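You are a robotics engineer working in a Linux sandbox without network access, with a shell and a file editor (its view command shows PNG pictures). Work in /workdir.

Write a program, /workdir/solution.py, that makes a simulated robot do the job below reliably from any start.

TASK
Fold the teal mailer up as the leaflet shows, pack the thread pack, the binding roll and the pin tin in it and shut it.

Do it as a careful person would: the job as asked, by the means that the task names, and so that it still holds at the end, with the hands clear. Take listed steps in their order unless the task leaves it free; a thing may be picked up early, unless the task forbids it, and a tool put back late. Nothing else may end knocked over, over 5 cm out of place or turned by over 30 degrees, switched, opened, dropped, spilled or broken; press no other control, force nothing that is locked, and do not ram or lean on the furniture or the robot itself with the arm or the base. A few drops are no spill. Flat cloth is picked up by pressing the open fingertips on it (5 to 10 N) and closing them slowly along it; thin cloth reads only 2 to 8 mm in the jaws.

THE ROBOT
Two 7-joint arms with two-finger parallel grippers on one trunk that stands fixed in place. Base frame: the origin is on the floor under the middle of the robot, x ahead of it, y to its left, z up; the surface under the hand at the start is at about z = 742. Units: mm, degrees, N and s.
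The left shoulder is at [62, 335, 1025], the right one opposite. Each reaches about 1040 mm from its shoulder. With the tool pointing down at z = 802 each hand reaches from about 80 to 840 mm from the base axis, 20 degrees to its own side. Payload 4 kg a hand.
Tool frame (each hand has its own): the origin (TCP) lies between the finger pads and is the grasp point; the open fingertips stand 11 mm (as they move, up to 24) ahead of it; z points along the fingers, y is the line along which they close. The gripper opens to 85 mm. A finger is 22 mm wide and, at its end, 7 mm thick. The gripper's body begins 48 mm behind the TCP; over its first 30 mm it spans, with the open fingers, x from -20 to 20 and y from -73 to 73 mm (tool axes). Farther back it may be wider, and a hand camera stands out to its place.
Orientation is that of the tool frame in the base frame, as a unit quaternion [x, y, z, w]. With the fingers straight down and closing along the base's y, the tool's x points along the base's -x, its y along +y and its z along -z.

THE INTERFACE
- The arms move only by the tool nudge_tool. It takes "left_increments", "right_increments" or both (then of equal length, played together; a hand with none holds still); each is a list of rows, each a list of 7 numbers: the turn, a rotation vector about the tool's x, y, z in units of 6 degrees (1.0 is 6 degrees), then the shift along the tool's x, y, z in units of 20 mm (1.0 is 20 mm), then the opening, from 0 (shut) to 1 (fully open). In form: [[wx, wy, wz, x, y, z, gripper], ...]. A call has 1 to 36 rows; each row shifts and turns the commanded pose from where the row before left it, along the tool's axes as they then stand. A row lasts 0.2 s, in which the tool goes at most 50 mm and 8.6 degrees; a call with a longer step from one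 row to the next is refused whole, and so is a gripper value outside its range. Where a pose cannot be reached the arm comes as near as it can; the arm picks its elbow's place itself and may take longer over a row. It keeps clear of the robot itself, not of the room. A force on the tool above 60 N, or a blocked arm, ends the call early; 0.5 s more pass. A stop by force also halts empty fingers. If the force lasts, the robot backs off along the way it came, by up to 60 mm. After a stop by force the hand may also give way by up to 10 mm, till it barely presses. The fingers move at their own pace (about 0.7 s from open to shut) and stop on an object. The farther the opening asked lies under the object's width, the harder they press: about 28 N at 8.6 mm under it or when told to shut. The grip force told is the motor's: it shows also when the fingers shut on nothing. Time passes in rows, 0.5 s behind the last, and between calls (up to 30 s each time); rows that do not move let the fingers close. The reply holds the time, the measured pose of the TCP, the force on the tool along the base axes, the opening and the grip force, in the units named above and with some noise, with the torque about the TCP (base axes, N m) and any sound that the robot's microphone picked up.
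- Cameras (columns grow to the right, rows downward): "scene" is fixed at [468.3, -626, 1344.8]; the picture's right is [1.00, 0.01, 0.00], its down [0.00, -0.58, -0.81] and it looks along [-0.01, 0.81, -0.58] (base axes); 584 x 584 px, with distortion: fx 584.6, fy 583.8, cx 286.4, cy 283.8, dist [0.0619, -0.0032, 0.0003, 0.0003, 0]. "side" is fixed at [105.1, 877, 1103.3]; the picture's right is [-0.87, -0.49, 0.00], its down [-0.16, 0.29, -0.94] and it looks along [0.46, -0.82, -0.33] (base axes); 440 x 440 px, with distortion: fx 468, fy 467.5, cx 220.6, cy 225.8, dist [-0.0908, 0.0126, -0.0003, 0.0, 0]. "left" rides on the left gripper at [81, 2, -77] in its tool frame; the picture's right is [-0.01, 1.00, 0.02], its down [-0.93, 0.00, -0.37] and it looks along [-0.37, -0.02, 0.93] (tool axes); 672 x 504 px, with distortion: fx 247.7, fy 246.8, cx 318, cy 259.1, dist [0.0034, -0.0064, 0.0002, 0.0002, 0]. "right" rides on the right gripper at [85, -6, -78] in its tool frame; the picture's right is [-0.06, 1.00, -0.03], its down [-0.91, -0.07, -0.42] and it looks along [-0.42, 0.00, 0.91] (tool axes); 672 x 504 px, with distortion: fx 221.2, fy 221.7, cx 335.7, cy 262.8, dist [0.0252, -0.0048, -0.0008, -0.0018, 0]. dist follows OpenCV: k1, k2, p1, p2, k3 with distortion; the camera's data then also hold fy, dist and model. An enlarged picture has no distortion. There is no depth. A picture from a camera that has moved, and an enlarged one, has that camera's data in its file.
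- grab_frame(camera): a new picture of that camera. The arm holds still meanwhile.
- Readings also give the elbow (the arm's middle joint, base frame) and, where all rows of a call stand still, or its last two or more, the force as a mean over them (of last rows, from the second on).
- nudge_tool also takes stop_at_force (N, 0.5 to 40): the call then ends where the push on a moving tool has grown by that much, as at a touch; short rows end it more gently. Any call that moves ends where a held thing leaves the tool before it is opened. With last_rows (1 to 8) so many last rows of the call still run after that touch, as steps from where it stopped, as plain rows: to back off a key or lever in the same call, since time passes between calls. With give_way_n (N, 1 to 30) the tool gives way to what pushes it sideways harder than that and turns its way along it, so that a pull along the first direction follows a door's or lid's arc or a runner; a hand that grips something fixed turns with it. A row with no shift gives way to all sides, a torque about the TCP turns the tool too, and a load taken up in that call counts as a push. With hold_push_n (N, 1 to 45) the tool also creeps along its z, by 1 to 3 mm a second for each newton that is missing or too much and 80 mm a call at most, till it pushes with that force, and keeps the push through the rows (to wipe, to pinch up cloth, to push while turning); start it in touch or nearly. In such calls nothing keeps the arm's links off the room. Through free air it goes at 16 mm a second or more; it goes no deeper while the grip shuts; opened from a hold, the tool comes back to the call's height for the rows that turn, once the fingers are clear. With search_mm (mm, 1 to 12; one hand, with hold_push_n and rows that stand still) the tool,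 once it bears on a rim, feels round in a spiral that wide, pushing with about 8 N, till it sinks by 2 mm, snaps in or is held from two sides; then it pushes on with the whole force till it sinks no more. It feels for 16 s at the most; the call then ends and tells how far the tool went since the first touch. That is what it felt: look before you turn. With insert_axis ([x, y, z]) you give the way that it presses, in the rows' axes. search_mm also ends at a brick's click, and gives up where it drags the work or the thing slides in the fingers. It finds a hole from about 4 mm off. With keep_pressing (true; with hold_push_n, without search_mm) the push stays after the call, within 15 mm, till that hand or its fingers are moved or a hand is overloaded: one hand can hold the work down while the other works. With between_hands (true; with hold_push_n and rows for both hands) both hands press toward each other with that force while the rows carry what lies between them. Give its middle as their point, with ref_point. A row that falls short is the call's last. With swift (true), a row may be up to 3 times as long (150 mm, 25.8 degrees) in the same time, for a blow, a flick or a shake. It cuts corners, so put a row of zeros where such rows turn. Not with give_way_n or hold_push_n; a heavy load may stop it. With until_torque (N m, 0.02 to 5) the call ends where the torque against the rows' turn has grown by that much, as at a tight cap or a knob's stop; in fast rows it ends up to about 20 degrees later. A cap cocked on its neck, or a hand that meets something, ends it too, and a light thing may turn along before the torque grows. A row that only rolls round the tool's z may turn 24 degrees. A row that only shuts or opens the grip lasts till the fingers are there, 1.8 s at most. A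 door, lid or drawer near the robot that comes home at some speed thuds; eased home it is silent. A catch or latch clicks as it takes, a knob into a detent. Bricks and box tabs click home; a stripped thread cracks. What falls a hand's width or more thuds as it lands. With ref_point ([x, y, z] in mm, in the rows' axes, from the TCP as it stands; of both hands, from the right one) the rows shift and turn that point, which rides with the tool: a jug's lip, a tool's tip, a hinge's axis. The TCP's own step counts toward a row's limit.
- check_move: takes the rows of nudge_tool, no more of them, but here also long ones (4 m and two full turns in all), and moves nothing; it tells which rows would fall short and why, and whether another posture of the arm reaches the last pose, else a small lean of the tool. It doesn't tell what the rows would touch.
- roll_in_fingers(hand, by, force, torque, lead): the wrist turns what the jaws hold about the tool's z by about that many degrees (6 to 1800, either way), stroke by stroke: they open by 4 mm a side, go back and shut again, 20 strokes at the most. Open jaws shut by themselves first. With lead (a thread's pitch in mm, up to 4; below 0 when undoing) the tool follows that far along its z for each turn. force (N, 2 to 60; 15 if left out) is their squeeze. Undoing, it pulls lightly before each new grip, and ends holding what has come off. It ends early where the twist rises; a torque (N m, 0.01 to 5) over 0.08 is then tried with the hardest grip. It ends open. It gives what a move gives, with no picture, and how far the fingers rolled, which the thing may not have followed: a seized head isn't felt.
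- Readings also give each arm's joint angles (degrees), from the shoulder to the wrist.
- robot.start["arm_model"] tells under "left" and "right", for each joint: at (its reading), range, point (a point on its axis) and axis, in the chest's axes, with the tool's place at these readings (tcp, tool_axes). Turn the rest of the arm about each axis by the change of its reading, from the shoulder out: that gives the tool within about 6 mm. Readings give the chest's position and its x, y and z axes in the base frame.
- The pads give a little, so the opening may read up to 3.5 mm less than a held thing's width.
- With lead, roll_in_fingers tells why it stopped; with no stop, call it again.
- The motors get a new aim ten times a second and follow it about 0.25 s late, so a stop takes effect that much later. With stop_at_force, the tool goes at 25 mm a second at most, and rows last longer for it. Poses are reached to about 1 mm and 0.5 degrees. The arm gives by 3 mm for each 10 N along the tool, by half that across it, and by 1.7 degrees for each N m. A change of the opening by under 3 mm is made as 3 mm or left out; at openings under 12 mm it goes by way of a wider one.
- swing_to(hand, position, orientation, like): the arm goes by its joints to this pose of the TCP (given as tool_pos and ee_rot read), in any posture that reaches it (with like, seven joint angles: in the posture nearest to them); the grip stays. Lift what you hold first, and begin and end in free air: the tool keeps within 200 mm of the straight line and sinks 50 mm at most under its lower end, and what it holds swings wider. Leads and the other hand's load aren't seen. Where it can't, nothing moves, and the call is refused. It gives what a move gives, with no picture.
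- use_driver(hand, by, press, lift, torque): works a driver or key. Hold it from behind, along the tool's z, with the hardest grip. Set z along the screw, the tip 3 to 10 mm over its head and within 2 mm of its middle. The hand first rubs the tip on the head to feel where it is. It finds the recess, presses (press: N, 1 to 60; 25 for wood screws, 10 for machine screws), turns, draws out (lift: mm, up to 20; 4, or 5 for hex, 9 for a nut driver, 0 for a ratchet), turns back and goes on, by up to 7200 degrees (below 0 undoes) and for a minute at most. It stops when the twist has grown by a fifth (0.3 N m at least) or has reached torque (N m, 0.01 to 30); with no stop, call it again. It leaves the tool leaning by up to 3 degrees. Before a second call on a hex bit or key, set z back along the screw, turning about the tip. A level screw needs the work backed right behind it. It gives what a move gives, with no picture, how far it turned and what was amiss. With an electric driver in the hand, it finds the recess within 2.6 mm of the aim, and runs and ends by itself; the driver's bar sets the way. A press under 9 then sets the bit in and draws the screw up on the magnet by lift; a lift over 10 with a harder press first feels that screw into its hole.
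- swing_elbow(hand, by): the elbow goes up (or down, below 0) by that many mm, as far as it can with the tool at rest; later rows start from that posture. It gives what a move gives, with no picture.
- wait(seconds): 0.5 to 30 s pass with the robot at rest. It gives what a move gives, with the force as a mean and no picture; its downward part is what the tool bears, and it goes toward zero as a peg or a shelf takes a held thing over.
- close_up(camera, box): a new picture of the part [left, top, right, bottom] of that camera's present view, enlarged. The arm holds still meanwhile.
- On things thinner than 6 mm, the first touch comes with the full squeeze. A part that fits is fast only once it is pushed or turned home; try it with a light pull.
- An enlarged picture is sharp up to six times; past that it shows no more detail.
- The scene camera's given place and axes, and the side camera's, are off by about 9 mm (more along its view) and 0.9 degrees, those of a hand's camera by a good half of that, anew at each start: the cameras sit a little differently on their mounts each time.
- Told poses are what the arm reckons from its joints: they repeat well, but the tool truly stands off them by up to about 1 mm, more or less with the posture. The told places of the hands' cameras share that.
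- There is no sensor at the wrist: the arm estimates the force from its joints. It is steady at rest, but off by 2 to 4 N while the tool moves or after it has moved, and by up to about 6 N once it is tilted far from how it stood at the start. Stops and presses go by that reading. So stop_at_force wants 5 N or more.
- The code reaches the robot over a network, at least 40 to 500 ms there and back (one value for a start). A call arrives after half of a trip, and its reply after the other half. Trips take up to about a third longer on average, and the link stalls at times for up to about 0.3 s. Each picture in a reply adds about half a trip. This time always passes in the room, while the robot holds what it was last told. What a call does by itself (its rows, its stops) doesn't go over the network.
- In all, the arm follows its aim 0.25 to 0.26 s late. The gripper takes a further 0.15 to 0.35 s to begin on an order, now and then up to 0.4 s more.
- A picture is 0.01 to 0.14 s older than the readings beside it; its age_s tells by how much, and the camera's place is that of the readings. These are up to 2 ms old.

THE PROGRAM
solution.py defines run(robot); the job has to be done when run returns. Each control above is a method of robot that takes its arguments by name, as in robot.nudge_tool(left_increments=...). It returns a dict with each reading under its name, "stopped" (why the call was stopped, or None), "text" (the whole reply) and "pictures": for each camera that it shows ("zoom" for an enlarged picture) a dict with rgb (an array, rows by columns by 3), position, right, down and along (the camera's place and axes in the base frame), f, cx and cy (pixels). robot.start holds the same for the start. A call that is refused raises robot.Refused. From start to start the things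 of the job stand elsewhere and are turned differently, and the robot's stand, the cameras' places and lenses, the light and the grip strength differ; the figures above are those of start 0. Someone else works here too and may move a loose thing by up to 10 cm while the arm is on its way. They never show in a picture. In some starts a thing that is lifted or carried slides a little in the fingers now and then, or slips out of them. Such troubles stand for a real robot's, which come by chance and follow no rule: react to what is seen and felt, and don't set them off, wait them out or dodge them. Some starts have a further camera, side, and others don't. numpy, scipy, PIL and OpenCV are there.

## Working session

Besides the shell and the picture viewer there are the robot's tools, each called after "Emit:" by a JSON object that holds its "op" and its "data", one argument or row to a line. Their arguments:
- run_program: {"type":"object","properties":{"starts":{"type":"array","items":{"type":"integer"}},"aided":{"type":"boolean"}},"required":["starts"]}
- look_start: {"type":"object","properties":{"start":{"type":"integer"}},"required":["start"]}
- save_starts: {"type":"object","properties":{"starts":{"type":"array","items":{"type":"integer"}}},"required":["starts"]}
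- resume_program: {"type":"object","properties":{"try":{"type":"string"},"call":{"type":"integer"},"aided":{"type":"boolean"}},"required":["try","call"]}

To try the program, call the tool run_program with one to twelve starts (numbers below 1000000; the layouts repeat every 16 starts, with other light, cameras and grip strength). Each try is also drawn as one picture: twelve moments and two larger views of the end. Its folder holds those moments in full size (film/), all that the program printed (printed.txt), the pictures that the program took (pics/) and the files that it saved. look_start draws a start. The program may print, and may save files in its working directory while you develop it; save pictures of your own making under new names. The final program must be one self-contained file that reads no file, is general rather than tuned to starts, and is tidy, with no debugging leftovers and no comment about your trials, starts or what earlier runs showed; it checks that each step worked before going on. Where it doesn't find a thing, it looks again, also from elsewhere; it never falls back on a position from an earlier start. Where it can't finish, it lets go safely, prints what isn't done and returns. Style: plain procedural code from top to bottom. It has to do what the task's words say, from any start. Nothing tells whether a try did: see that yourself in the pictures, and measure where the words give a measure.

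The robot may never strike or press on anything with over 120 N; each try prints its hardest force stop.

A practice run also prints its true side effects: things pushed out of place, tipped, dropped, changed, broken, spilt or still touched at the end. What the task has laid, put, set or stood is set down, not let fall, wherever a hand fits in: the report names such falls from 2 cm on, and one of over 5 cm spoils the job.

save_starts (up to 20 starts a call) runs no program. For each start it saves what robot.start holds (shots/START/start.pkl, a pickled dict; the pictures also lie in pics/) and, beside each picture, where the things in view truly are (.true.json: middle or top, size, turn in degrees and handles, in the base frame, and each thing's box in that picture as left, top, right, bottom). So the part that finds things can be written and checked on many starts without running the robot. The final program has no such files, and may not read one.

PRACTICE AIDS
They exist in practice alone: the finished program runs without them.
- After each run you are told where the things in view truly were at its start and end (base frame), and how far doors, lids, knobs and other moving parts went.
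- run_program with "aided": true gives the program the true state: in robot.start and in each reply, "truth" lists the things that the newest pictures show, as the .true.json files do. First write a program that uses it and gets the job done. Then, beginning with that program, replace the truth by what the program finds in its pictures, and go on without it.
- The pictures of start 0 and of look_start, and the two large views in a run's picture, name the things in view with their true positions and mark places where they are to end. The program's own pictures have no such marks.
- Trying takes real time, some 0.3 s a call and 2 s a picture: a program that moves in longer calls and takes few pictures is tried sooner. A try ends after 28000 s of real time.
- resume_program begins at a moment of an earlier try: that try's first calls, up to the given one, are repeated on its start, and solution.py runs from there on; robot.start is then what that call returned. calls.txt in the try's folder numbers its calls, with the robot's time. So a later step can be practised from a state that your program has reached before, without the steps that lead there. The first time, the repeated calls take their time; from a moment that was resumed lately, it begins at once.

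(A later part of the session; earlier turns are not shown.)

```bash
cd /workdir && cat src/c_fold.py
```

```text
# ---------------------------------------------------------------- holding the mailer

def press_down(hand, spot, turn, depth, height):
    """Pin the board to the table with both open fingertips, coming from `height` above it."""
    touch = tips_at((*spot, 2 * HALF + finger_extent(turn, Z)), turn, 85)
    along = turn.apply(Z)
    inward = -Z - 0.45 * along[2] * along * vec(1, 1, 0)  # the arm gives most along the tool
    travel(**{hand: [shifted(touch, height * Z), shifted(touch, 10 * Z)]})
    free, job.holder = push_on(hand), hand
    move(step=5, **{hand: [touch, shifted(touch, depth * inward)]})
    if push_on(hand) - free < 10:
        raise Trouble('the board is not pinned down')


def lift_off(hand, height):
    move(**{hand: [shifted(job.told[hand], about(Z, -box.yaw).apply(measured(hand)[0] - job.told[hand][0]) + up * Z)
                   for up in (0, 8, height)]})


def press_on(hand, spot, turn, force):
    """Press on the top of the box with the shut fingertips, and tell at what height they bore on it."""
    travel(**{hand: [tips_at((*spot, z), turn) for z in (120, 100, 85, 72)]})
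    free = push_on(hand)
    for z in np.arange(64, 49, -2.5):
        move(step=5, **{hand: [tips_at((*spot, z), turn)]})
        if push_on(hand) - free > force:
            break
    height = z + (measured(hand)[0] - job.told[hand][0])[2] - finger_extent(turn, Z)
    lift_off(hand, 50)
    return height


def pinch_board(hand, waypoint, opening, what):
    """Bring the open jaws round a single panel and shut them on it."""
    job.holder = hand
    move(**{hand: [shifted(waypoint, width=opening)] + [shifted(waypoint, width=0)] * 3})
    if not 1 < job.readings[hand + '_width'] < 7:
        raise Trouble(f'the {what} is not in the jaws')


def front_grip(hand, height=29, width=0, lean=0):
    """The waypoint with the front wall between the pads; the wall leans outward by `lean`."""
    return tips_at((-59 - height * sin(lean), SIDE[hand] * 62, HALF + height * cos(lean)),
                   attitude(hand, -lean, lean_to_reach(hand, (-110, SIDE[hand] * 62, 105)), 90), width)


def grip_front_wall(hand, lean=0):
    travel(**{hand: [front_grip(hand, 105, 60, lean)]})
    pinch_board(hand, front_grip(hand, lean=lean), 60, 'front wall')


def release_front_wall(hand, lean=0):
    set_jaws(hand, 50)
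    move(**{hand: [front_grip(hand, 90, 50, lean)]})


# ---------------------------------------------------------------- front and back wall

def on_wall(angle, inset=14):
    """Where, out from its crease and up, a fingertip bears on a wall that stands at `angle`."""
    if angle < 90:
        return 59.5 * cos(angle) + HALF * sin(angle), HALF + 59.5 * sin(angle) - inset
    return (59.5 - inset) * cos(angle) + HALF * sin(angle), HALF + (59.5 - inset) * sin(angle) - HALF * cos(angle)


def front_pad(out, up, width):
    return tips_at((-59 - out, -50, up), attitude('right', -6, 0, 90), width, pad=-U)


def pin_behind(spot, lean, depth):
    """Pin the blank with the left hand, leaning toward the lid and swung so that its arm passes by the right one."""
    turn = about(Z, max(0, bearing(box.origin - SHOULDER['left']) + 28 - box.yaw)) * attitude('left', lean, 0, 0)
    travel(left=[tips_at((*spot, 120), turn, 85)])
    set_elbow('left', ELBOW_HEIGHT['left'] - 30)
    press_down('left', spot, turn, depth, 60)
    locate()


def table_in_front():
    """Feel whether the table reaches far enough beyond the front wall's edge for a fingertip to stand on."""
    travel(right=[front_pad(77, 80, 0), front_pad(77, 10, 0)])
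    found = feel_toward('right', front_pad(77, -10, 0), 6) > 5
    travel(right=[front_pad(77, 14, 0)])
    return found


def start_front_wall(attempt):
    """Push a pad against the edge of the flat front wall and lift it by that edge."""
    pin_behind((14, -30), 32, 18)
    if table_in_front():
        down, push = 7 + attempt % 2, 12 + attempt % 3
        travel(right=[front_pad(67.5, 12, 51)] * 3)
        move(right=[front_pad(67.5, 4, 51)] + [front_pad(out, -down, 51) for out in (66.5, 60.5, 54, 59.5 - push)])
        path = [(59.5 * cos(a) - np.interp(a, [20, 60], [push, 6]), 59.5 * sin(a) - np.interp(a, [0, 45], [0, 4]))
                for a in (0, 4, 8, 12, 16, 22, 30, 38, 46, 54, 62)]
        move(right=[front_pad(out, up, 51) for out, up in path + [(36, 47), (52, 32), (68, 20), (72, 70)]])
    else:
        before = measured('left')[0]
        move(step=6, left=[shifted(job.told['left'], 24 * U)], right=[front_pad(77, 70, 0)])
        box.origin[:2] += (measured('left')[0] - before)[:2]
        job.work_place = choose_work_place()
    lift_off('left', 90)


def fold_front_wall(attempt):
    """Fold the front wall far over, so that it springs back to nearly upright."""
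    pin_behind((120, -25), 25, 14)
    first = np.clip(box.fold['front'] - 6, 22, 60)
    angles = np.r_[np.arange(first, 155, 10), 165 + 2 * attempt]
    path = [front_pad(*on_wall(a, np.interp(a, [15, 60, 90], [13, 11, 14])), 34) for a in angles]
    travel(right=[shifted(path[0], (-10, 0, 70)), shifted(path[0], (-10, 0, 2))])
    move(right=path)
    move(right=[front_pad(*on_wall(a), 34) for a in np.linspace(160, 60, 8)] + [front_pad(32, 90, 34)])
    lift_off('left', 90)


def under_wing(angle, slews, v=92, lift=0):
    """The left jaw round the left wing, with the lid at `angle`.

    `slews` swing the hand toward the lid's end: so far with the lid flat, and so far with it folded over.
    """
    normal = vec(-sin(angle), 0, cos(angle))
    slew = np.interp(angle, [20, 120], slews)
    along = -vec(sin(62) * sin(slew), sin(62) * cos(slew), cos(62))
    point = vec(59 + 118 * cos(angle), v, 118 * sin(angle)) + (lift + np.interp(angle, [0, 30], [9, 0])) * normal
    return tips_at(point, pointing(along, np.cross(normal, along)), 54, pad=-normal)


def pin_right_flap():
    turns = [about(Z, slew) * attitude('right', 0, out, 90) for out in (35, 27) for slew in (0, 10, 20, 28)]
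    turn = easiest('right', turns, lambda t: [tips_at((0, -190, z), t, 85) for z in (0, 60)])
    travel(right=[tips_at((-20, -190, 110), turn, 85)])
    press_down('right', (0, -190), turn, 15, 60)


def raise_back_wall(attempt):
    """Tip the blank by its front wall, slip a finger under the left wing and swing the lid up by it."""
    low = easiest('left', range(0, -41, -5), lambda s: [under_wing(0, (s, s), 165, 80)])
    slews = easiest('left', [(low, s) for s in range(0, 66, 5)], lambda s: [under_wing(a, s) for a in range(0, 136, 15)])
    grip_front_wall('right', lean=8)
    locate('front', 'back')
    first, tip = max(0, box.fold['back'] - 12), max(0, 8.5 - 0.7 * box.fold['back'])
    travel(left=[under_wing(first, slews, 165, 80), under_wing(first, slews, 160, 40), under_wing(first, slews, 152)])
    tipped = [swung(job.told['right'], (0, -160, 0), U, tip * share) for share in (0.35, 0.6, 1)]
    move(right=tipped)
    move(left=[under_wing(first, slews, 125), under_wing(first, slews)])
    move(right=tipped[::-1])
    release_front_wall('right', lean=8)
    turn = about(Z, -0.6 * max(0, box.yaw)) * attitude('right', -15, lean_to_reach('right', (-95, -20, 120)), 180)
    press_down('right', (-12, -20), turn, 12, 120)
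    move(left=[under_wing(a, slews) for a in np.linspace(first + 10, 100, 10)])
    move(left=[under_wing(a, slews) for a in range(85, 24, -10)])
    lift_off('right', 100)
    pin_right_flap()
    move(left=[under_wing(a, slews) for a in range(35, 136, 10)])
    move(left=[under_wing(a, slews) for a in range(125, 50, -10)] + [under_wing(55, slews, 180)])
    lift_off('right', 100)


def behind(out, up, v=40):
    return tips_at((70 + out, v, up), attitude('left', 15, 15, 0))


def can_reach_behind():
    return at_work_place() or strain('left', [behind(110, 110, 215), behind(125, 50, 130)]) == 0


def fold_back_wall(attempt):
    """Fold the back wall far over from behind, so that it springs back to nearly upright."""
    pin_right_flap()
    locate()
    approach = [behind(110, 110, 215), behind(125, 50, 130), behind(125, 46)]
    path = [behind(out, 46) for out in (70, 45, 25)]
    path += [behind(*on_wall(a, 13.5)) for a in np.linspace(80, 166 + 2 * attempt, 9)]
    travel(left=approach)
    move(left=path)
    move(left=(approach + path)[::-1])
    lift_off('right', 100)


def slide_mailer(attempt):
    """Slide the mailer by its front wall to the work place."""
    grip_front_wall('right', lean=8)
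    locate('front')
    x, y, yaw = job.work_place
    goal = swung(job.told['right'], (0, 0, 0), Z, yaw - box.yaw)
    move(step=15, right=[shifted(goal, to_box(vec(x, y, box.origin[2])))])
    box.origin[:2], box.yaw = (x, y), yaw
    release_front_wall('right', lean=8)


def choose_work_place(yaw=11):
    """A place where both arms reach all round the mailer and its right flap keeps off the tray.

    It lies within the depth of the flat blank, and so clear of the table's edge and of the leaflet.
    """
    depths = to_base([(u, side * v, 0) for u, v in ((-115, 130), (-55, 220), (282, 72)) for side in (1, -1)])[:, 0]
    flap_end = about(Z, yaw).apply([(u, -224, 0) for u in range(-60, 61, 30)])[:, :2]
    things = np.array([thing.middle[:2] for thing in job.things.values()])

    def cost(place):
        room = np.linalg.norm((place + flap_end)[:, None] - things, axis=2).min()
        outside = max(0, depths.min() + 65 - place[0], place[0] + 215 - depths.max())
        return np.linalg.norm(place - vec(430, 220)) + 5 * max(0, 125 - room) + 10 * outside

    return (*min((vec(x, y) for x in range(400, 461, 5) for y in range(200, 281, 5)), key=cost), yaw)


def at_work_place():
    return np.linalg.norm(box.origin[:2] - job.work_place[:2]) < 25 and abs(box.yaw - job.work_place[2]) < 6


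# ---------------------------------------------------------------- ears and side walls

def on_ear(hand, end, angle):
    """The shut fingertips behind an ear that stands at `angle`; `end` is 1 at the back, -1 at the front."""
    side = SIDE[hand]
    turn = attitude(hand, -5 * end, 48, 180)
    wall = about(end * V, 90 - box.fold['back' if end > 0 else 'front'])
    along, normal = wall.apply([(-end * sin(angle), side * cos(angle), 0), (-end * cos(angle), -side * sin(angle), 0)])
    u, v, z = vec(end * 59, side * 94.6, 0) + wall.apply(17 * Z) + 44 * along - (HALF + finger_extent(turn, normal)) * normal
    return tips_at((u, v, max(z, 15)), turn)


def ear_is_in(name):
    return box.fold[name] > 80


def fold_ears(hand, attempt):
    """Fold the two ears of one side far in, while the other hand holds the front wall."""
    side = SIDE[hand]
    grip_front_wall(OTHER[hand])
    locate('front')
    for end, name in ((1, hand + ' back ear'), (-1, hand + ' front ear')):
        if ear_is_in(name):
            continue
        peak = 169 + 2 * attempt
        turn = attitude(hand, -5 * end, 48, 180)
        travel(**{hand: [tips_at((end * 120, side * 195, 100), turn), tips_at((end * 120, side * 165, 30), turn)]})
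        move(**{hand: [on_ear(hand, end, a) for a in np.r_[-42, np.linspace(-15, peak, 14)]]})
        move(**{hand: [on_ear(hand, end, a) for a in np.linspace(peak, 70, 7)]
                + [tips_at((end * 5, side * 160, 60), turn), tips_at((0, side * 190, 100), turn)]})
    release_front_wall(OTHER[hand])


def inner_pad(hand, v, z, out, width=0):
    """The pad that is nearer to the mailer's middle at (v, z) on the hand's own side."""
    return tips_at((0, SIDE[hand] * v, z), attitude(hand, -5, out, 180), width, pad=-SIDE[hand] * V)


def outer_pad(hand, v, z, out, width):
    return tips_at((0, SIDE[hand] * v, z), attitude(hand, -5, out, 180), width, pad=SIDE[hand] * V)


def raise_side_flap(hand):
    """Bring the outer wall upright and the inner wall over the ears. The other hand holds the front wall."""
    side, holder = SIDE[hand], OTHER[hand]
    angle = box.fold[hand + ' outer']
    if box.fold[hand + ' top'] + box.fold[hand + ' inner'] > 45:
        path = [outer_pad(hand, 98 + 50 * cos(a) + HALF, 50 * sin(a), min(55, 122 - a), 30)
                for a in np.linspace(max(angle, 40) - 15, 90, 6)]
        travel(**{hand: [shifted(path[0], (0, side * 50, 70)), shifted(path[0], (0, side * 30, 15))]})
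        move(**{hand: path + [outer_pad(hand, 100, 52, 0, 37)]})
        return
    if angle < 25:
        travel(**{hand: [inner_pad(hand, 240, 90, 48), inner_pad(hand, 235, 31, 48)]})
        tipped = [swung(job.told[holder], (0, -side * 165, 0), U, side * a) for a in (0, 2.5, 5, 7.5)]
        move(**{holder: tipped})
        move(**{hand: [inner_pad(hand, 220, 31, 48), inner_pad(hand, 203, 31, 48)]})
        move(**{holder: tipped[::-1]})
    else:
        travel(**{hand: [inner_pad(hand, 240, 90, 48), inner_pad(hand, 230, 40, 48)]})
    path = [inner_pad(hand, 98 + (110 - a / 9) * cos(a) + 8 * sin(a), (110 - a / 9) * sin(a),
                      np.interp(a, [50, 90], [48, 12])) for a in range(20, 91, 10)]
    path += [inner_pad(hand, *pose) for pose in ((95, 97, 8, 10), (82, 89, 4, 25), (72, 78, 0, 44), (66, 68, 0, 54))]
    move(**{hand: path})


def on_ears(hand, front, back, above):
    """A fingertip on the slanted edge of each of the hand's ears, with the front and back wall at these angles."""
    fore, aft = (vec(end * (59 - out * sin(a) + up * cos(a)), SIDE[hand] * 97, HALF + out * cos(a) + up * sin(a))
                 for end, a, out, up in ((-1, front, 42, 48.3), (1, back, 36, 51.7)))
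    turn = attitude(hand, -bearing((aft - fore)[::2]), 2, 90)
    return tips_at((fore + aft) / 2 + above * Z, turn, np.linalg.norm(aft - fore) - 14)


def square_walls(hand):
    """Draw the front and the back wall upright by their ears; a side wall only rolls over them within a few degrees."""
    move(**{hand: [front_grip(hand, lean=lean) for lean in (4, 8)]})
    release_front_wall(hand, lean=8)
    travel(**{hand: [on_ears(hand, 80, box.fold['back'], 25)]})
    locate('front', 'back')
    first = vec(box.fold['front'], box.fold['back'])
    travel(**{hand: [on_ears(hand, *first, 6)] * 2})
    move(**{hand: [on_ears(hand, *first, -8)]})
    move(**{hand: [on_ears(hand, *angles, -8) for angles in np.linspace(first, (86.5, 86), 8)]})


def roll_inner_wall(hand):
    """Wipe the inner wall down with one finger and draw its lower edge to the outer wall."""
    free = push_on(hand)
    move(**{hand: [inner_pad(hand, 66, z, 0, width) for z, width in ((53, 54), (50, 48), (45, 43), (35, 43))]})
    if push_on(hand) - free > 18:
        raise Trouble('the inner wall does not roll in')
    move(**{hand: [inner_pad(hand, 66, 25, 0, 38), inner_pad(hand, 67, 16, 0, 34)]})
    move(**{hand: [inner_pad(hand, 100 - width, z, out, width) for width, z, out in
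                   ((30, 13, 0), (27, 12, 0), (24, 12, 1), (21, 12, 2), (18, 12, 4), (15, 12.5, 4), (10.5, 14, 2))]})


def astride(hand, width, inward=0, z=16):
    """The jaws round the double side wall, with the hand leaning `inward` about the middle of its pads."""
    return tips_at((0, SIDE[hand] * (94.6 + 18 * sin(inward)), z - inward / 5), attitude(hand, -5, -inward, 180), width)


def seat_tabs(hand, attempt):
    """Pinch the double wall and lean the shut jaws inward, so that the inner pad drags the tabs into their slots."""
    holder = OTHER[hand]
    move(**{hand: [astride(hand, 0)] * 3})
    if not 6 < job.readings[hand + '_width'] < 13:
        raise Trouble('the inner wall does not close up')
    set_jaws(holder, max(28, job.told[holder][2]))
    lift_off(holder, 70)
    travel(**{holder: [lookout(holder)]})
    move(**{hand: [astride(hand, 0, inward) for inward in np.linspace(0, 19 + 2 * attempt, 6)]})
    set_jaws(hand, 32)
    travel(**{hand: [astride(hand, 32)]})


def fold_side(hand, attempt):
    """Fold one side wall up, roll it over the ears and set its tabs in their slots."""
    holder, job.clicks = OTHER[hand], 0
    grip_front_wall(holder)
    locate('front')
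    raise_side_flap(hand)
    if not side_is_rolled(holder):
        square_walls(holder)
    roll_inner_wall(hand)
    seat_tabs(hand, attempt)
    may_spring_open = not job.clicks
    if may_spring_open:
        grip_front_wall(holder, lean=2)
    travel(**{hand: [astride(hand, 32, z=90)]})
    if may_spring_open:
        release_front_wall(holder, lean=2)


def press_tabs(hand, attempt):
    """Press on the top of a side wall till its tabs are fully home."""
    height = press_on(hand, (-5, SIDE[hand] * 92), attitude(hand, -5, 0, 180), 13 + 3 * attempt)
    if job.clicks or height < 63.5:
        job.pressed.add(hand)


def side_is_rolled(hand):
    return box.fold[hand + ' outer'] > 82 and box.fold[hand + ' top'] + box.fold[hand + ' inner'] > 160
```

```bash
cd /workdir && cat src/d_pack.py src/e_lid.py src/f_main.py; grep -n "def start_front_wall" -A16 src_036/c_fold.py; grep -n "def front_pad" -A3 src_036/c_fold.py
```

```text
# ---------------------------------------------------------------- packing

def over_table(x, y, height, spin=170):
    return vec(x, y, box.origin[2] + height), attitude('right', 0, 0, spin), 85


def beside_box(spin, width, height=95):
    """The waypoint by which the right hand passes the open lid."""
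    return tips_at((-15, -245, height), attitude('right', 0, 0, spin), width)


def search_table(names):
    """Look over the table, from one place after another, till all these things are seen."""
    missing = set(names)
    for x, y in ((470, -170), (400, -300), (580, -150), (400, -40)):
        travel(right=[over_table(x, y, 250, 160)])
        view = take_view('right')
        missing -= {name for name in missing if find_thing(name, [view])}
        if not missing:
            return
    raise Trouble('not to be seen: ' + ', '.join(sorted(missing)))


def look_into_box():
    """Note which things lie in the box, and where."""
    views = []
    for v in (30, -30):
        travel(right=[tips_at((0, v, 115), attitude('right', -6, 0, 180), 85)])
        views.append(take_view('right'))
    job.packed = {name for name in THINGS if find_thing(name, views, near=to_base(15 * Z), radius=95)}


def grasp(name, width, above=0):
    """The waypoint with a thing between the pads across its width, and the hand's spin there."""
    thing = job.things[name]
    away = bearing(thing.middle - SHOULDER['right'])
    facing = away + (100 if name == 'binding roll' else 15 + (thing.yaw - away - 15) % 180)
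    point = to_box(thing.middle) + thing.size[2] / 2 * Z
    point[2] -= np.clip(point[2] - 14, 9, 14)
    upright = about(Z, facing - box.yaw) * attitude('right', THINGS[name].lean, 0, 0)
    turns = [about(about(Z, away - box.yaw).apply(V), -lean) * upright for lean in range(0, 25, 3)]
    turn = easiest('right', turns, lambda t: [tips_at(point + 60 * Z, t)])
    return tips_at(point + above * Z, turn, width), facing - box.yaw, point[2]


def holds_thing():
    return job.readings['right_finger_force'] > 5 and job.readings['right_width'] > 12


def pick_up(name, attempt):
    """Measure a thing from close by, look once more that it is still there, and take it."""
    for _ in range(TRIES):
        seen = job.things[name].middle
        hover = grasp(name, 85, 75)[0]
        aside = hover[0] + hover[1].apply((-35, 0, -25)), hover[1], 85
        views = []
        for waypoint in (aside, hover):
            travel(right=[waypoint])
            views.append(take_view('right'))
        if not find_thing(name, views, near=seen, radius=160):
            raise Trouble(f'the {name} is no longer where it was')
        width = job.things[name].size[1]
        opening = min(85, width + 11 + 3 * attempt)
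        travel(right=[grasp(name, opening, 35)[0]])
        if still_there(name, take_view('right')):
            break
    if feel_toward('right', grasp(name, opening)[0], 9) > 5:
        raise Trouble(f'a finger met something beside the {name}')
    for squeeze in (5, 8.5, 12):
        move(right=[grasp(name, width - squeeze)[0]] * 3)
        if job.readings['right_finger_force'] > 12:
            job.carrying = True
            return
    raise Trouble(f'the {name} is not in the jaws')


def berth(name):
    """Where a thing goes: the pack along the left wall, the tin along the right wall, the roll between them."""
    side = THINGS[name].side
    if side:
        return vec(4, side * (74 - job.things[name].size[1] / 2))
    edges = [to_box(job.things[other].middle)[1] - THINGS[other].side * job.things[other].size[1] / 2
             for other in THINGS if other != name]
    return vec(-8, np.mean(edges))


def is_packed(name):
    if name not in job.packed:
        return False
    thing = job.things[name]
    corners = to_box(thing_corners(name, thing))
    return (abs(to_box(thing.middle)[1] - berth(name)[1]) < job.leeway and corners[:, 2].max() < 56
            and corners[:, 0].min() > -45 - job.leeway)


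def pack(name, attempt):
    """Carry a thing from where it lies to its place in the box and set it down."""
    job.leeway = 6 + 8 * attempt
    if name in job.packed:
        travel(right=[beside_box(180, 85)])
    else:
        search_table([name])
    pick_up(name, attempt)
    side, width = THINGS[name].side, job.told['right'][2]
    _, first_spin, height = grasp(name, width)
    spin = 180 if side else 90
    turn = attitude('right', -THINGS[name].lean, 10 * side, spin)  # tilted so that the knuckles clear the wall
    height += abs(side) * job.things[name].size[1] / 2 * sin(10) - 1.5
    way = [shifted(job.told['right'], 20 * Z), grasp(name, width, 70)[0]]
    if name not in job.packed:
        way += [beside_box((first_spin + spin) / 2, width), beside_box(spin, width)]
    travel(right=way + [tips_at((*berth(name), height + 75), turn, width)])
    job.carrying = holds_thing()
    if job.carrying:
        feel_toward('right', tips_at((*berth(name), height), turn, width), 8)
        set_jaws('right', job.readings['right_width'] + 7)
        job.carrying = False
        tcp, turn, width = job.told['right']
        move(right=[(tcp - turn.apply(up * Z), turn, width) for up in (15, 80)])
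    look_into_box()
    travel(right=[beside_box(180, 85, 130)])


# ---------------------------------------------------------------- wings, tuck flap and lid

def on_lid(lid, along, v, lift=0):
    """The point of the lid that lies `along` from its hinge and `lift` off its outer face."""
    hinge = vec(59 + 59 * cos(box.fold['back']), v, HALF + 59 * sin(box.fold['back']))
    return hinge + along * vec(-sin(lid), 0, cos(lid)) + lift * vec(cos(lid), 0, sin(lid))


def on_tuck(lid, tuck, depth, v, lift=0):
    """The point of the tuck flap that lies `depth` from its crease and `lift` off its outer face."""
    return on_lid(lid, 114.5, v) + about(-V, lid + tuck).apply((lift, 0, depth))


def tuck_grip(hand, lid, tuck, width=0, off=0):
    """The waypoint with a corner of the tuck flap between the pads, or drawn back from it by `off`."""
    rise, depth = (55, 22) if hand == 'left' else (14, 38)
    along, outward = vec(-sin(lid + tuck), 0, cos(lid + tuck)), SIDE[hand] * V
    back = cos(rise) * outward + sin(rise) * along
    return tips_at(on_tuck(lid, tuck, depth, SIDE[hand] * 55) + off * back, pointing(-back, along), width)


def lid_angles():
    """How far the lid leans forward from upright, and how far the tuck flap is folded."""
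    return box.fold['lid'] + box.fold['back'] - 90, box.fold['tuck']


def grip_tuck(hand):
    lid, tuck = lid_angles()
    travel(**{hand: [tuck_grip(hand, lid, tuck, 50, 110), tuck_grip(hand, lid, tuck, 50, 60)]})
    pinch_board(hand, tuck_grip(hand, lid, tuck), 50, 'tuck flap')


def release_tuck(hand):
    set_jaws(hand, 34)
    tcp, turn, width = job.told[hand]
    clear = tcp - turn.apply(55 * Z), turn, width
    move(**{hand: [clear, shifted(clear, (0, SIDE[hand] * 15, 20))]})


def wing_is_in(hand):
    return box.fold[hand + ' wing'] > 87


def fold_wing(hand, attempt):
    """Sweep a wing round with one finger and pinch it against the lid, while the other hand holds the tuck flap."""
    def jaw(out, forward, width=32, along=60):
        lid = lid_angles()[0]
        return tips_at(on_lid(lid, along, SIDE[hand] * (94 + out), -forward),
                       about(-V, lid) * attitude(hand, 0, 50, 90), width, pad=-U)

    grip_tuck(OTHER[hand])
    locate('lid', 'tuck')
    job.pinch -= np.clip(0.6 * (90 - box.fold[hand + ' wing']), 1, 4) if box.fold[hand + ' wing'] > 70 else 0
    travel(**{hand: [jaw(85, -25, along=100), jaw(85, -25)]})
    move(**{hand: [jaw(*at) for at in ((36, -25), (36, -10), (35, 3), (28, 15), (16, 23), (0, 27), (-20, 27), (-32, 27))]})
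    move(**{hand: [jaw(-36, 20, 24)] + [jaw(-36, job.pinch - HALF, job.pinch)] * 3})
    set_jaws(hand, 32)
    move(**{hand: [jaw(-30, 27), jaw(30, 27), jaw(70, 27, along=80)]})
    release_tuck(OTHER[hand])


def backing(z, off=0):
    """The open left fingers against the outside of the back wall."""
    return tips_at((67.5 + HALF + off, 10, z), about(U, -20) * attitude('left', 30, 0, 0), 85)


def way_behind():
    return [tips_at((130, 190, 150), attitude('left', 15, 25, 45), 85), backing(120, 50), backing(36, 12)]


def back_the_box():
    travel(left=way_behind())
    move(left=[backing(36)])
    job.holder = 'left'
    locate()


def fold_tuck(attempt):
    """Roll the tuck flap over and bend the lid part of the way down. The flap keeps enough spring to hold the lid shut."""
    back_the_box()
    set_elbow('right', ELBOW_HEIGHT['right'] + 90)  # it sinks as the flap is rolled
    grip_tuck('right')
    poses = [(0, tuck) for tuck in np.linspace(box.fold['tuck'], 98 + 3 * attempt, 11)]
    poses += [(5, 85), (15, 72), (25, 62), (35, 52), (45, 45), (55, 38), (45, 42), (35, 46), (25, 50)]
    move(right=[tuck_grip('right', *pose) for pose in poses])
    release_tuck('right')
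    move(left=way_behind()[::-1])


def spanning(front, lid, out):
    """The waypoint with the lowest corner of the front finger at a point, and the rear finger on the lid."""
    span = on_lid(lid, 64, front[1], HALF + 0.5) - front
    turn = about(V, min(26, -bearing(span[::2]))) * attitude('right', 0, out, 90)
    return tips_at(front + turn.apply(11 * U), turn, min(85, np.linalg.norm(span)), pad=-U)


def shut_lid(attempt):
    """Steer the tuck flap in behind the front wall with one finger while the other finger brings the lid down."""
    if box.fold['lid'] > 38:
        fold_tuck(attempt)
        clear_hands()
        locate('lid', 'tuck')
    back_the_box()
    lid, tuck = lid_angles()
    # The lid sinks as far as the push on the flap takes it anyway, so that the fingertip does not slip.
    poses = [(min(56, lid + 1.8 * (a - tuck)), a, 42) for a in tuck + np.linspace(0, 1, 10) ** 1.5 * (113 - tuck)]
    poses += [(62, 116, 40), (68, 112, 38)]
    out = easiest('right', range(30, 55, 4), lambda o: [spanning(on_tuck(lid, tuck, 42, -20, 25), lid, o)])
    path = [spanning(on_tuck(*pose, -20, HALF), pose[0], out) for pose in poses]
    travel(right=[shifted(path[0], (0, -150, 40)), shifted(path[0], (5, 0, 25))])
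    move(step=12, right=path)
    move(step=6, right=[spanning(vec(-63, -20, 65), a, out) for a in (70, 73, 77, 81, 85, 88)])
    lift_off('right', 110)
    move(left=way_behind()[::-1])


def press_lid(attempt):
    """Press on the lid's front edge till it bears on the walls."""
    if press_on('right', (-42, 0), attitude('right', 0, 16, 90), 7) < 65:
        job.pressed.add('lid')


# ---------------------------------------------------------------- the job

def survey():
    """Find the flat blank, trim the hands' cameras on it, and find the things to pack."""
    box.origin, box.yaw, box.fold = vec(430, 190, 742), 0, dict.fromkeys(CREASES, 0.0)
    take_posture()
    find_blank()
    views = []
    for pose in ((160, 150, 10, 0), (160, 150, 10, 85), (160, 150, 10, 165), (230, 130, 55, 90)):
        travel(**{hand: [lookout(hand, *pose)] for hand in HANDS})
        views += [take_view(hand) for hand in HANDS]
    calibrate(views)
    search_table(THINGS)
    job.work_place = choose_work_place()
    clear_hands()
    locate()


def steps():
    """The steps in the leaflet's order: name, action, the creases it moves, and the test that it is done."""
    def stands(name, angle):
        return lambda: box.fold[name] > angle

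    yield 'lift the front wall', start_front_wall, ['front'], stands('front', 17)
    yield 'fold the front wall', fold_front_wall, ['front'], stands('front', 66)
    yield 'lift the back wall', raise_back_wall, ['back'], stands('back', 48)
    yield 'bring the mailer within reach', slide_mailer, ['front'], can_reach_behind
    yield 'fold the back wall', fold_back_wall, ['back'], stands('back', 66)
    yield 'bring the mailer to the work place', slide_mailer, ['front'], at_work_place
    for hand in HANDS:
        ears = [hand + ' back ear', hand + ' front ear']
        yield f'fold the {hand} ears', partial(fold_ears, hand), ears, lambda: all(map(ear_is_in, ears))
    for hand in HANDS:
        walls = ['front', 'back', hand + ' side']
        yield f'fold the {hand} side', partial(fold_side, hand), walls, partial(side_is_rolled, hand)
        yield f'press the {hand} tabs home', partial(press_tabs, hand), [], lambda: hand in job.pressed
    for name in THINGS:
        yield f'pack the {name}', partial(pack, name), [], partial(is_packed, name)
    for hand in HANDS[::-1]:
        yield f'fold the {hand} wing', partial(fold_wing, hand), [hand + ' wing'], partial(wing_is_in, hand)
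    yield 'fold the tuck flap', fold_tuck, ['lid', 'tuck'], stands('tuck', 36)
    yield 'shut the lid', shut_lid, ['lid', 'tuck'], stands('lid', 66)
    yield 'press the lid home', press_lid, ['lid'], lambda: 'lid' in job.pressed and box.fold['lid'] > 86


def carry_out(action, moved, is_done):
    for attempt in range(TRIES):
        if is_done():
            return
        try:
            action(attempt)
            clear_hands()
        except Trouble as trouble:
            print('Trying again:', trouble)
            let_go()
            take_posture()
        locate(*moved)
    if not is_done():
        raise Trouble(f'it did not hold after {TRIES} tries')


def run(robot):
    job.robot, job.readings, job.clicks = robot, dict(robot.start), 0
    job.told = {hand: (None, None, 85) for hand in HANDS}
    job.told = {hand: measured(hand) for hand in HANDS}
    job.trim = {hand: np.zeros(6) for hand in HANDS}
    job.things, job.packed, job.carrying = {}, set(), False
    job.holder, job.pinch, job.pressed = 'left', 15.5, set()
    to_do = [name for name, *_ in steps()]
    try:
        survey()
        for name, *step in steps():
            carry_out(*step)
            to_do.remove(name)
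    except (Trouble, robot.Refused) as trouble:
        with suppress(robot.Refused):
            let_go()
        print(f'Stopped: {trouble}. Not done: {", ".join(to_do)}.')
    else:
        print('The mailer is folded, packed and shut.')
66:def start_front_wall(attempt):
67-    """Push a pad against the edge of the flat front wall and lift it by that edge."""
68-    pin_behind((14, -30), 32, 18)
69-    down, push = 7 + attempt, 12 + attempt
70-    travel(right=[front_pad(67.5, 80, 51), front_pad(67.5, 12, 51)])
71-    move(right=[front_pad(67.5, 4, 51)] + [front_pad(out, -down, 51) for out in (66.5, 60.5, 59.5 - push / 2, 59.5 - push)])
72-    path = [(59.5 * cos(a) - np.interp(a, [20, 60], [push, 6]), 59.5 * sin(a) - np.interp(a, [0, 45], [0, 4]))
73-            for a in (0, 4, 8, 12, 16, 22, 30, 38, 46, 54, 62)]
74-    move(right=[front_pad(out, up, 51) for out, up in path + [(36, 47), (52, 32), (68, 20), (72, 70)]])
75-    lift_off('left', 90)
76-
77-
78-def fold_front_wall(attempt):
79-    """Fold the front wall far over, so that it springs back to nearly upright."""
80-    pin_behind((120, -25), 25, 14)
81-    first = np.clip(box.fold['front'] - 6, 22, 60)
82-    angles = np.r_[np.arange(first, 155, 10), 165 + 2 * attempt]
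53:def front_pad(out, up, width):
54-    return tips_at((-59 - out, -50, up), attitude('right', -6, 0, 90), width, pad=-U)
55-
56-
```

```bash
cd /workdir && W=170 ./lg '036_start109' | head -24; cat mk; ls; cat dev*.py | head -220
```

```text
# 036_start109
travel t10 | x=420 y=277 yaw=5
thing thread pack [ -32.2 -458.    19. ] 168 [87.0, 43.0, 29.0] 0 age 0
thing pin tin [ -52.8 -531.4   15. ] 112 [59.0, 38.0, 21.0] 0 age 0
thing binding roll [ -40.3 -358.8   20. ] 19 [51.0, 51.0, 31.0] 0 age 0
== start_front_wall 0 call 32
press_down t55 l[14,-29,8] f[-1,2,41] w86 |
locate t57 l[14,-29,8] f[-1,2,41] w86 |
start_front_ t61 r[-90,-47,3] f[-12,-3,11] w53 |
start_front_ t66 r[-104,-49,73] f[0,0,-0] w51 | F=24
== fold_front_wall 0 call 48
press_down t85 l[120,-25,7] f[-1,3,30] w86 |
locate t87 l[120,-25,7] f[-2,3,30] w86 |
fold_front_w t93 r[-4,-48,32] f[-14,-9,23] w36 | F=141 rfe=-6
fold_front_w t96 r[-73,-50,92] f[1,-1,1] w34 | F=73 rfe=-1
== raise_back_wall 0 call 64
pinch_board t111 r[-65,-61,36] f[0,-1,2] w3 | F=82
raise_back_w t118 r[-63,-68,49] f[-0,-1,-0] w3 | ro=2 rt=3 ri=3 y=273 tilt=8
raise_back_w t120 r[-63,-64,39] f[1,-1,-0] w3 | F=84 lw=3 tilt=4
set_jaws t122 r[-65,-63,43] f[0,-1,0] w50 | F=73 y=275
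travel t127 r[-13,-18,19] f[0,-1,3] w85 | B=5 lw=7 tilt=2
press_down t130 r[-9,-23,7] f[-2,-10,24] w85 | B=8 lid=3 lw=12 rt=1 x=422 y=281 yaw=3 tilt=0
raise_back_w t134 l[11,95,113] f[3,-1,2] w54 | B=100 lid=7 x=420 y=286
raise_back_w t138 l[152,81,72] f[-0,2,1] w54 | B=41 lid=1 lw=10
#!/bin/bash
# mk ['dev code' [extra files]]: builds solution.py; without argument the final program
cat src/*.py > solution.py
if [ -n "$1" ]; then c="$1"; shift; cat dev_truth.py "$@" >> solution.py; printf 'def run(robot):\n    job.robot=robot\n    try:\n        %s\n    except Exception:log(traceback.format_exc())\n' "$c" >> solution.py; fi
python3 -m py_compile solution.py
__pycache__
cam.py
dev_truth.py
drun
dry.py
e1.py
ed.py
kin.py
last
lg
lib.py
loc
loc2
mk
pics
rect.py
runs
shots
sim.py
solution.py
src
src_035
src_036
st.py
st_old.py
start0
states
tr.py
x1.py
x2.py
# ---- dev: logging, recording, truth instead of vision
import builtins,pickle,sys,traceback
np.set_printoptions(precision=1,suppress=True,linewidth=200)
LONG={'front':'front wall','back':'back wall','lid':'lid','tuck':'tuck flap'}
for _h in HANDS:LONG.update({_h+' front ear':_h+' front ear',_h+' back ear':_h+' back ear',_h+' outer':_h+' outer wall',_h+' top':_h+' wall top',_h+' inner':_h+' inner wall',_h+' wing':_h+' lid wing'})
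SHORT={k:(k[0].upper() if k in('front','back') else k if ' ' not in k else ''.join(w[0] for w in k.split())) for k in LONG}
D=SimpleNamespace(T={},age={},shown={},stage='',n=0,rec=False,verbose=True,hands=HANDS,views=[],watch=0,calls=0)
LOCAL=lambda:type(job.robot).__name__=='Sim'
def log(*a):
    if not D.verbose:return
    if LOCAL():return builtins.print(*a)
    with open('log.txt','a') as f: builtins.print(*a,file=f)
def print(*a):
    log('>>',*a)
    if not LOCAL():builtins.print(*a)
_note=note
def note(r):
    D.calls+=1
    for h in HANDS:
        q=r.get(h+'_joint angles')
        if q is not None and not LOCAL():
            with open('joints.txt','a') as f:builtins.print(D.calls,D.stage.replace(' ','_') or '-',h,*q,file=f)
            if max(abs(q[0]),abs(q[2]),abs(q[4]),abs(q[6]))>172 or abs(q[1])>105 or not 8<q[3]<142 or abs(q[5])>114:log('   LIMIT',h,np.round(q))
    for t in r.get('truth',[]):D.T[t['name']]=t;D.age[t['name']]=0
    for t in r.get('truth',[]):
        if t['name'].endswith(' ear') and 'axis' in t and 'teal mailer' in D.T:
            a=about(Z,-D.T['teal mailer']['yaw']-90).apply(t['axis']);k='front' if 'front' in t['name'] else 'back';n=f'teal mailer {k} wall'
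            if abs(a[2])>0.2 and D.age.get(n,1):
                a*=np.sign(a[2]);D.T[n]={'now':np.degrees(np.arctan2(a[2],a[0]*(1 if k=='back' else -1)))};D.age[n]=0.5
    extra=[l for l in r['text'].split('\n') if l and not l.startswith(('clock','left_','right_','chest','stops so far','left joints','right joints','picture','Picture'))]
    if extra and not r.get('pictures'): log('   !',[e.replace('hand out of reach, approached as far as the arm can','OOR')[:130] for e in extra])
    return _note(r)
def true_state():
    t=D.T['teal mailer'];a=[(bearing(q['axis'])-t['yaw']+45)%90-45 for n,q in D.T.items() if 'axis' in q and D.age[n]==0 and abs(q['axis'][2])<0.02 and 'wall' in n]
    return vec(*t['centre'][:2],t['foot_top_z'][0]),t['yaw']+90+(np.mean(a) if a else 0),{k:D.T.get('teal mailer '+n,{}).get('now',0) for k,n in LONG.items()}
def rep(tag=''):
    now={}
    if 'teal mailer' in D.T:o,yaw,f=true_state();now={SHORT[k]:v for k,v in f.items()};now.update(x=o[0],y=o[1],yaw=yaw,tilt=D.T['teal mailer'].get('tilt',0))
    ch={k:v for k,v in now.items() if abs(v-D.shown.get(k,0))>1.9};D.shown.update(ch);i=lambda v:','.join(f'{x:.0f}' for x in v+0.01);R=job.readings
    s=[f"{h[0]}[{i(to_box(measured(h)[0]+measured(h)[1].apply(Z*tips_ahead(R[h+'_width']))))}] f[{i(about(Z,-box.yaw).apply(R[h+'_contact_force']))}] w{R[h+'_width']:.0f}" for h in D.hands if ch or np.linalg.norm(R[h+'_contact_force'])>8]
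    if s:log(tag,f"t{R['clock']:.0f}",*s[:1 if len(s)==1 else 0],'|',*[f'{k}={v:.0f}' for k,v in ch.items()])
_move=move
def move(step=35,**paths):
    for k in D.age:D.age[k]+=1
    f=sys._getframe(1);D.hands=list(paths)
    try:_move(step=step,**paths)
    finally:
        if f.f_code.co_name!='travel' and D.watch and not LOCAL():note(job.robot.wait(seconds=0.5))
        rep(f.f_code.co_name[:12])
_carry_out=carry_out
def carry_out(action,moved,is_done):
    def act(attempt):
        D.stage=getattr(action,'func',action).__name__+''.join(' '+a for a in getattr(action,'args',()))
        log('==',D.stage,attempt,'call',D.calls)
        if hasattr(job.robot,'stage'):job.robot.stage=D.stage
        action(attempt)
    _carry_out(act,moved,is_done)
def raw_view(hand):
    if LOCAL() or not D.rec:return None
    p=dict(note(job.robot.grab_frame(camera=hand))['pictures'][hand]);p['png']=cv2.imencode('.png',p.pop('rgb'))[1]
    return dict(hand=hand,pic=p,st={k:v for k,v in job.readings.items() if k not in('pictures','truth','arm_model')})
def record(fn,args,views):
    if LOCAL():return
    note(job.robot.wait(seconds=0.5))
    if D.rec:D.n+=1;pickle.dump(dict(fn=fn,args=args,stage=D.stage,views=views,T=D.T,age=D.age,state=true_state(),prior=(box.origin,box.yaw,box.fold)),open(f'rec{D.n:02d}.pkl','wb'))
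def true_locate(*moved,fn='locate',views=None):
    record(fn,moved,views or [raw_view(h) for h in HANDS]);box.origin,box.yaw,box.fold=true_state();rep(fn)
def true_thing(name,views,near=None,radius=1e9):
    if views is not D.views:record('thing',(name,near,radius),views);D.views=views
    t=D.T.get(name)
    if not t or near is not None and np.linalg.norm((t['centre']-near)[:2])>radius:return False
    job.things[name]=SimpleNamespace(middle=vec(*t['centre']),yaw=t['yaw'],size=vec(*t['size']));log('thing',name,to_box(vec(*t['centre'])),round(t['yaw']-box.yaw)%180,t['size'],t.get('tilt'),'age',D.age[name]);return True
def true_still(name,view):
    record('still',(name,),[view]);return np.linalg.norm(D.T[name]['centre']-job.things[name].middle)<4
def use_truth():
    globals().update(locate=true_locate,take_view=raw_view,find_blank=partial(true_locate,fn='find_blank'),calibrate=lambda v:true_locate(fn='calibrate',views=v),find_thing=true_thing,still_there=true_still)
def dev_init(robot):
    job.robot=robot;job.readings={};job.clicks=0;job.pressed=set();job.pinch=15.5;job.holder='left';job.lid_pressed=False;job.packed=set();job.things={};job.carrying=False;job.trim={h:np.zeros(6) for h in HANDS}
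    v=D.verbose;D.verbose=0;note(robot.start);note(robot.wait(seconds=0.5));D.verbose=v
    job.told={h:(0,0,round(job.readings[h+'_width'])) for h in HANDS};job.told={h:measured(h) for h in HANDS}
    if LOCAL():job.told={h:(v[0],v[1],v[2]*85) for h,v in robot.cmd.items()}
    box.origin,box.yaw,box.fold=true_state();job.work_place=(*box.origin[:2],box.yaw)
def do(first,last=None):
    S=[n for n,*_ in steps()];a=[i for i,n in enumerate(S) if first in n][0];b=[i for i,n in enumerate(S) if (last or first) in n][0]
    for i,(n,*s) in enumerate(steps()):
        if a<=i<=b:carry_out(*s)
_run=run
```

```bash
cd /workdir && for r in runs/044_* runs/036_* runs/035_*; do [ -f $r/log.txt ] && { echo "# $r"; grep -A8 "== start_front_wall 0" $r/log.txt | grep -v "^   !" | grep -v LIMIT | grep -E "^(locate|start_front)" | head -3 | cut -c1-110; }; done
```

```text
# runs/044_start106
locate t60 l[13,-30,8] f[-1,4,35] w86 |
start_front_ t69 | x=430 y=223
locate t92 l[13,-30,8] f[-1,4,35] w86 |
# runs/044_start112
locate t81 l[14,-31,8] f[-1,4,41] w86 |
start_front_ t91 r[-86,-47,3] f[-8,-0,12] w53 | x=378
start_front_ t95 r[-105,-50,74] f[-2,1,-1] w52 | x=382
# runs/044_start117
locate t62 l[13,-31,8] f[-3,2,32] w85 |
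start_front_ t71 r[-88,-47,2] f[-9,-2,9] w52 | x=508
start_front_ t75 r[-105,-50,73] f[1,-0,-2] w51 | x=514
# runs/044_start120
locate t50 l[15,-30,7] f[-2,4,33] w86 |
start_front_ t58 r[-88,-48,2] f[-7,0,9] w54 | x=467
start_front_ t62 r[-106,-50,72] f[0,1,-2] w52 | x=472 y=242
# runs/044_start126
locate t79 l[15,-30,9] f[6,7,33] w86 |
start_front_ t89 r[-90,-50,2] f[-15,-2,22] w56 |
start_front_ t93 r[-106,-51,72] f[0,-1,-0] w52 | x=436 y=51
# runs/044_start97
locate t54 l[14,-31,8] f[2,2,33] w86 |
start_front_ t62 | x=476
locate t84 l[13,-30,8] f[-0,4,32] w86 |
# runs/036_start109
locate t57 l[14,-29,8] f[-1,2,41] w86 |
start_front_ t61 r[-90,-47,3] f[-12,-3,11] w53 |
start_front_ t66 r[-104,-49,73] f[0,0,-0] w51 | F=24
# runs/036_start127
locate t52 l[14,-30,8] f[1,4,33] w86 |
start_front_ t58 r[-90,-48,2] f[-18,-2,14] w54 |
start_front_ t62 r[-105,-50,73] f[-1,-1,-2] w51 | F=25
# runs/036_start67
locate t57 l[14,-30,8] f[0,5,44] w86 |
start_front_ t62 r[-90,-48,3] f[-13,-3,15] w53 |
start_front_ t66 r[-106,-50,73] f[1,-2,-1] w51 | F=23
# runs/036_start74
locate t54 l[13,-30,8] f[2,3,37] w86 |
start_front_ t58 r[-96,-50,-1] f[-20,-6,9] w54 |
locate t85 l[14,-30,8] f[-1,5,36] w86 |
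# runs/036_start81
locate t62 l[14,-29,8] f[-1,8,38] w86 |
start_front_ t67 r[-92,-49,-2] f[-13,-2,6] w55 |
start_front_ t72 r[-106,-50,73] f[1,1,-2] w51 | x=463
# runs/036_start92
locate t55 l[13,-31,9] f[-1,7,40] w86 |
start_front_ t59 r[-90,-47,3] f[-13,-2,15] w54 |
start_front_ t64 r[-106,-50,74] f[0,-0,0] w52 | F=24
# runs/035_start27
locate t53 l[15,-31,8] f[1,4,36] w86 |
start_front_ t59 r[-90,-48,2] f[-12,-2,13] w55 |
start_front_ t62 r[-106,-51,74] f[-1,-0,0] w52 | F=24
# runs/035_start38
locate t51 l[14,-30,8] f[-0,4,40] w86 |
start_front_ t55 r[-90,-49,3] f[-14,-3,15] w54 |
start_front_ t59 r[-105,-51,73] f[-0,1,-2] w51 | F=24
# runs/035_start53
locate t68 l[14,-32,8] f[-0,1,30] w86 |
start_front_ t73 r[-91,-46,3] f[-14,-4,10] w53 |
locate t104 l[14,-32,8] f[-3,5,32] w86 |
# runs/035_start62
locate t78 l[14,-30,8] f[6,5,33] w86 |
start_front_ t84 r[-91,-50,3] f[-18,-0,21] w54 |
start_front_ t88 r[-106,-50,73] f[1,0,-2] w51 | F=24
```

```bash
cd /workdir && diff src_036/a_head.py src/a_head.py; diff <(sed -n 1,65p src_036/c_fold.py) <(sed -n 1,80p src/c_fold.py); sed -n 32,56p runs/044_start126/calls.txt | cut -c1-260
```

```text
25c25
< TRIES = 4
---
> TRIES = 5
19a20,32
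> def press_on(hand, spot, turn, force):
>     """Press on the top of the box with the shut fingertips, and tell at what height they bore on it."""
>     travel(**{hand: [tips_at((*spot, z), turn) for z in (120, 100, 85, 72)]})
>     free = push_on(hand)
>     for z in np.arange(64, 49, -2.5):
>         move(step=5, **{hand: [tips_at((*spot, z), turn)]})
>         if push_on(hand) - free > force:
>             break
>     height = z + (measured(hand)[0] - job.told[hand][0])[2] - finger_extent(turn, Z)
>     lift_off(hand, 50)
>     return height
> 
> 
28c41
< def front_grip(hand, height=35, width=0, lean=0):
---
> def front_grip(hand, height=29, width=0, lean=0):
65a79,80
> def table_in_front():
>     """Feel whether the table reaches far enough beyond the front wall's edge for a fingertip to stand on."""
32 62.7 s wait
33 67.1 s nudge_tool
34 68.2 s nudge_tool
35 71.3 s swing_elbow
36 73.0 s nudge_tool
37 74.2 s nudge_tool
38 76.4 s nudge_tool
39 76.8 s grab_frame
40 77.4 s grab_frame
41 79.0 s wait
42 81.9 s nudge_tool
43 83.6 s nudge_tool
44 84.8 s nudge_tool
45 86.4 s nudge_tool
46 88.8 s nudge_tool
47 93.0 s nudge_tool
48 94.9 s nudge_tool
49 99.4 s nudge_tool
50 100.6 s nudge_tool
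51 103.5 s swing_elbow
52 104.0 s grab_frame
53 104.6 s grab_frame
54 106.2 s wait
55 110.9 s nudge_tool
56 114.1 s swing_elbow
```

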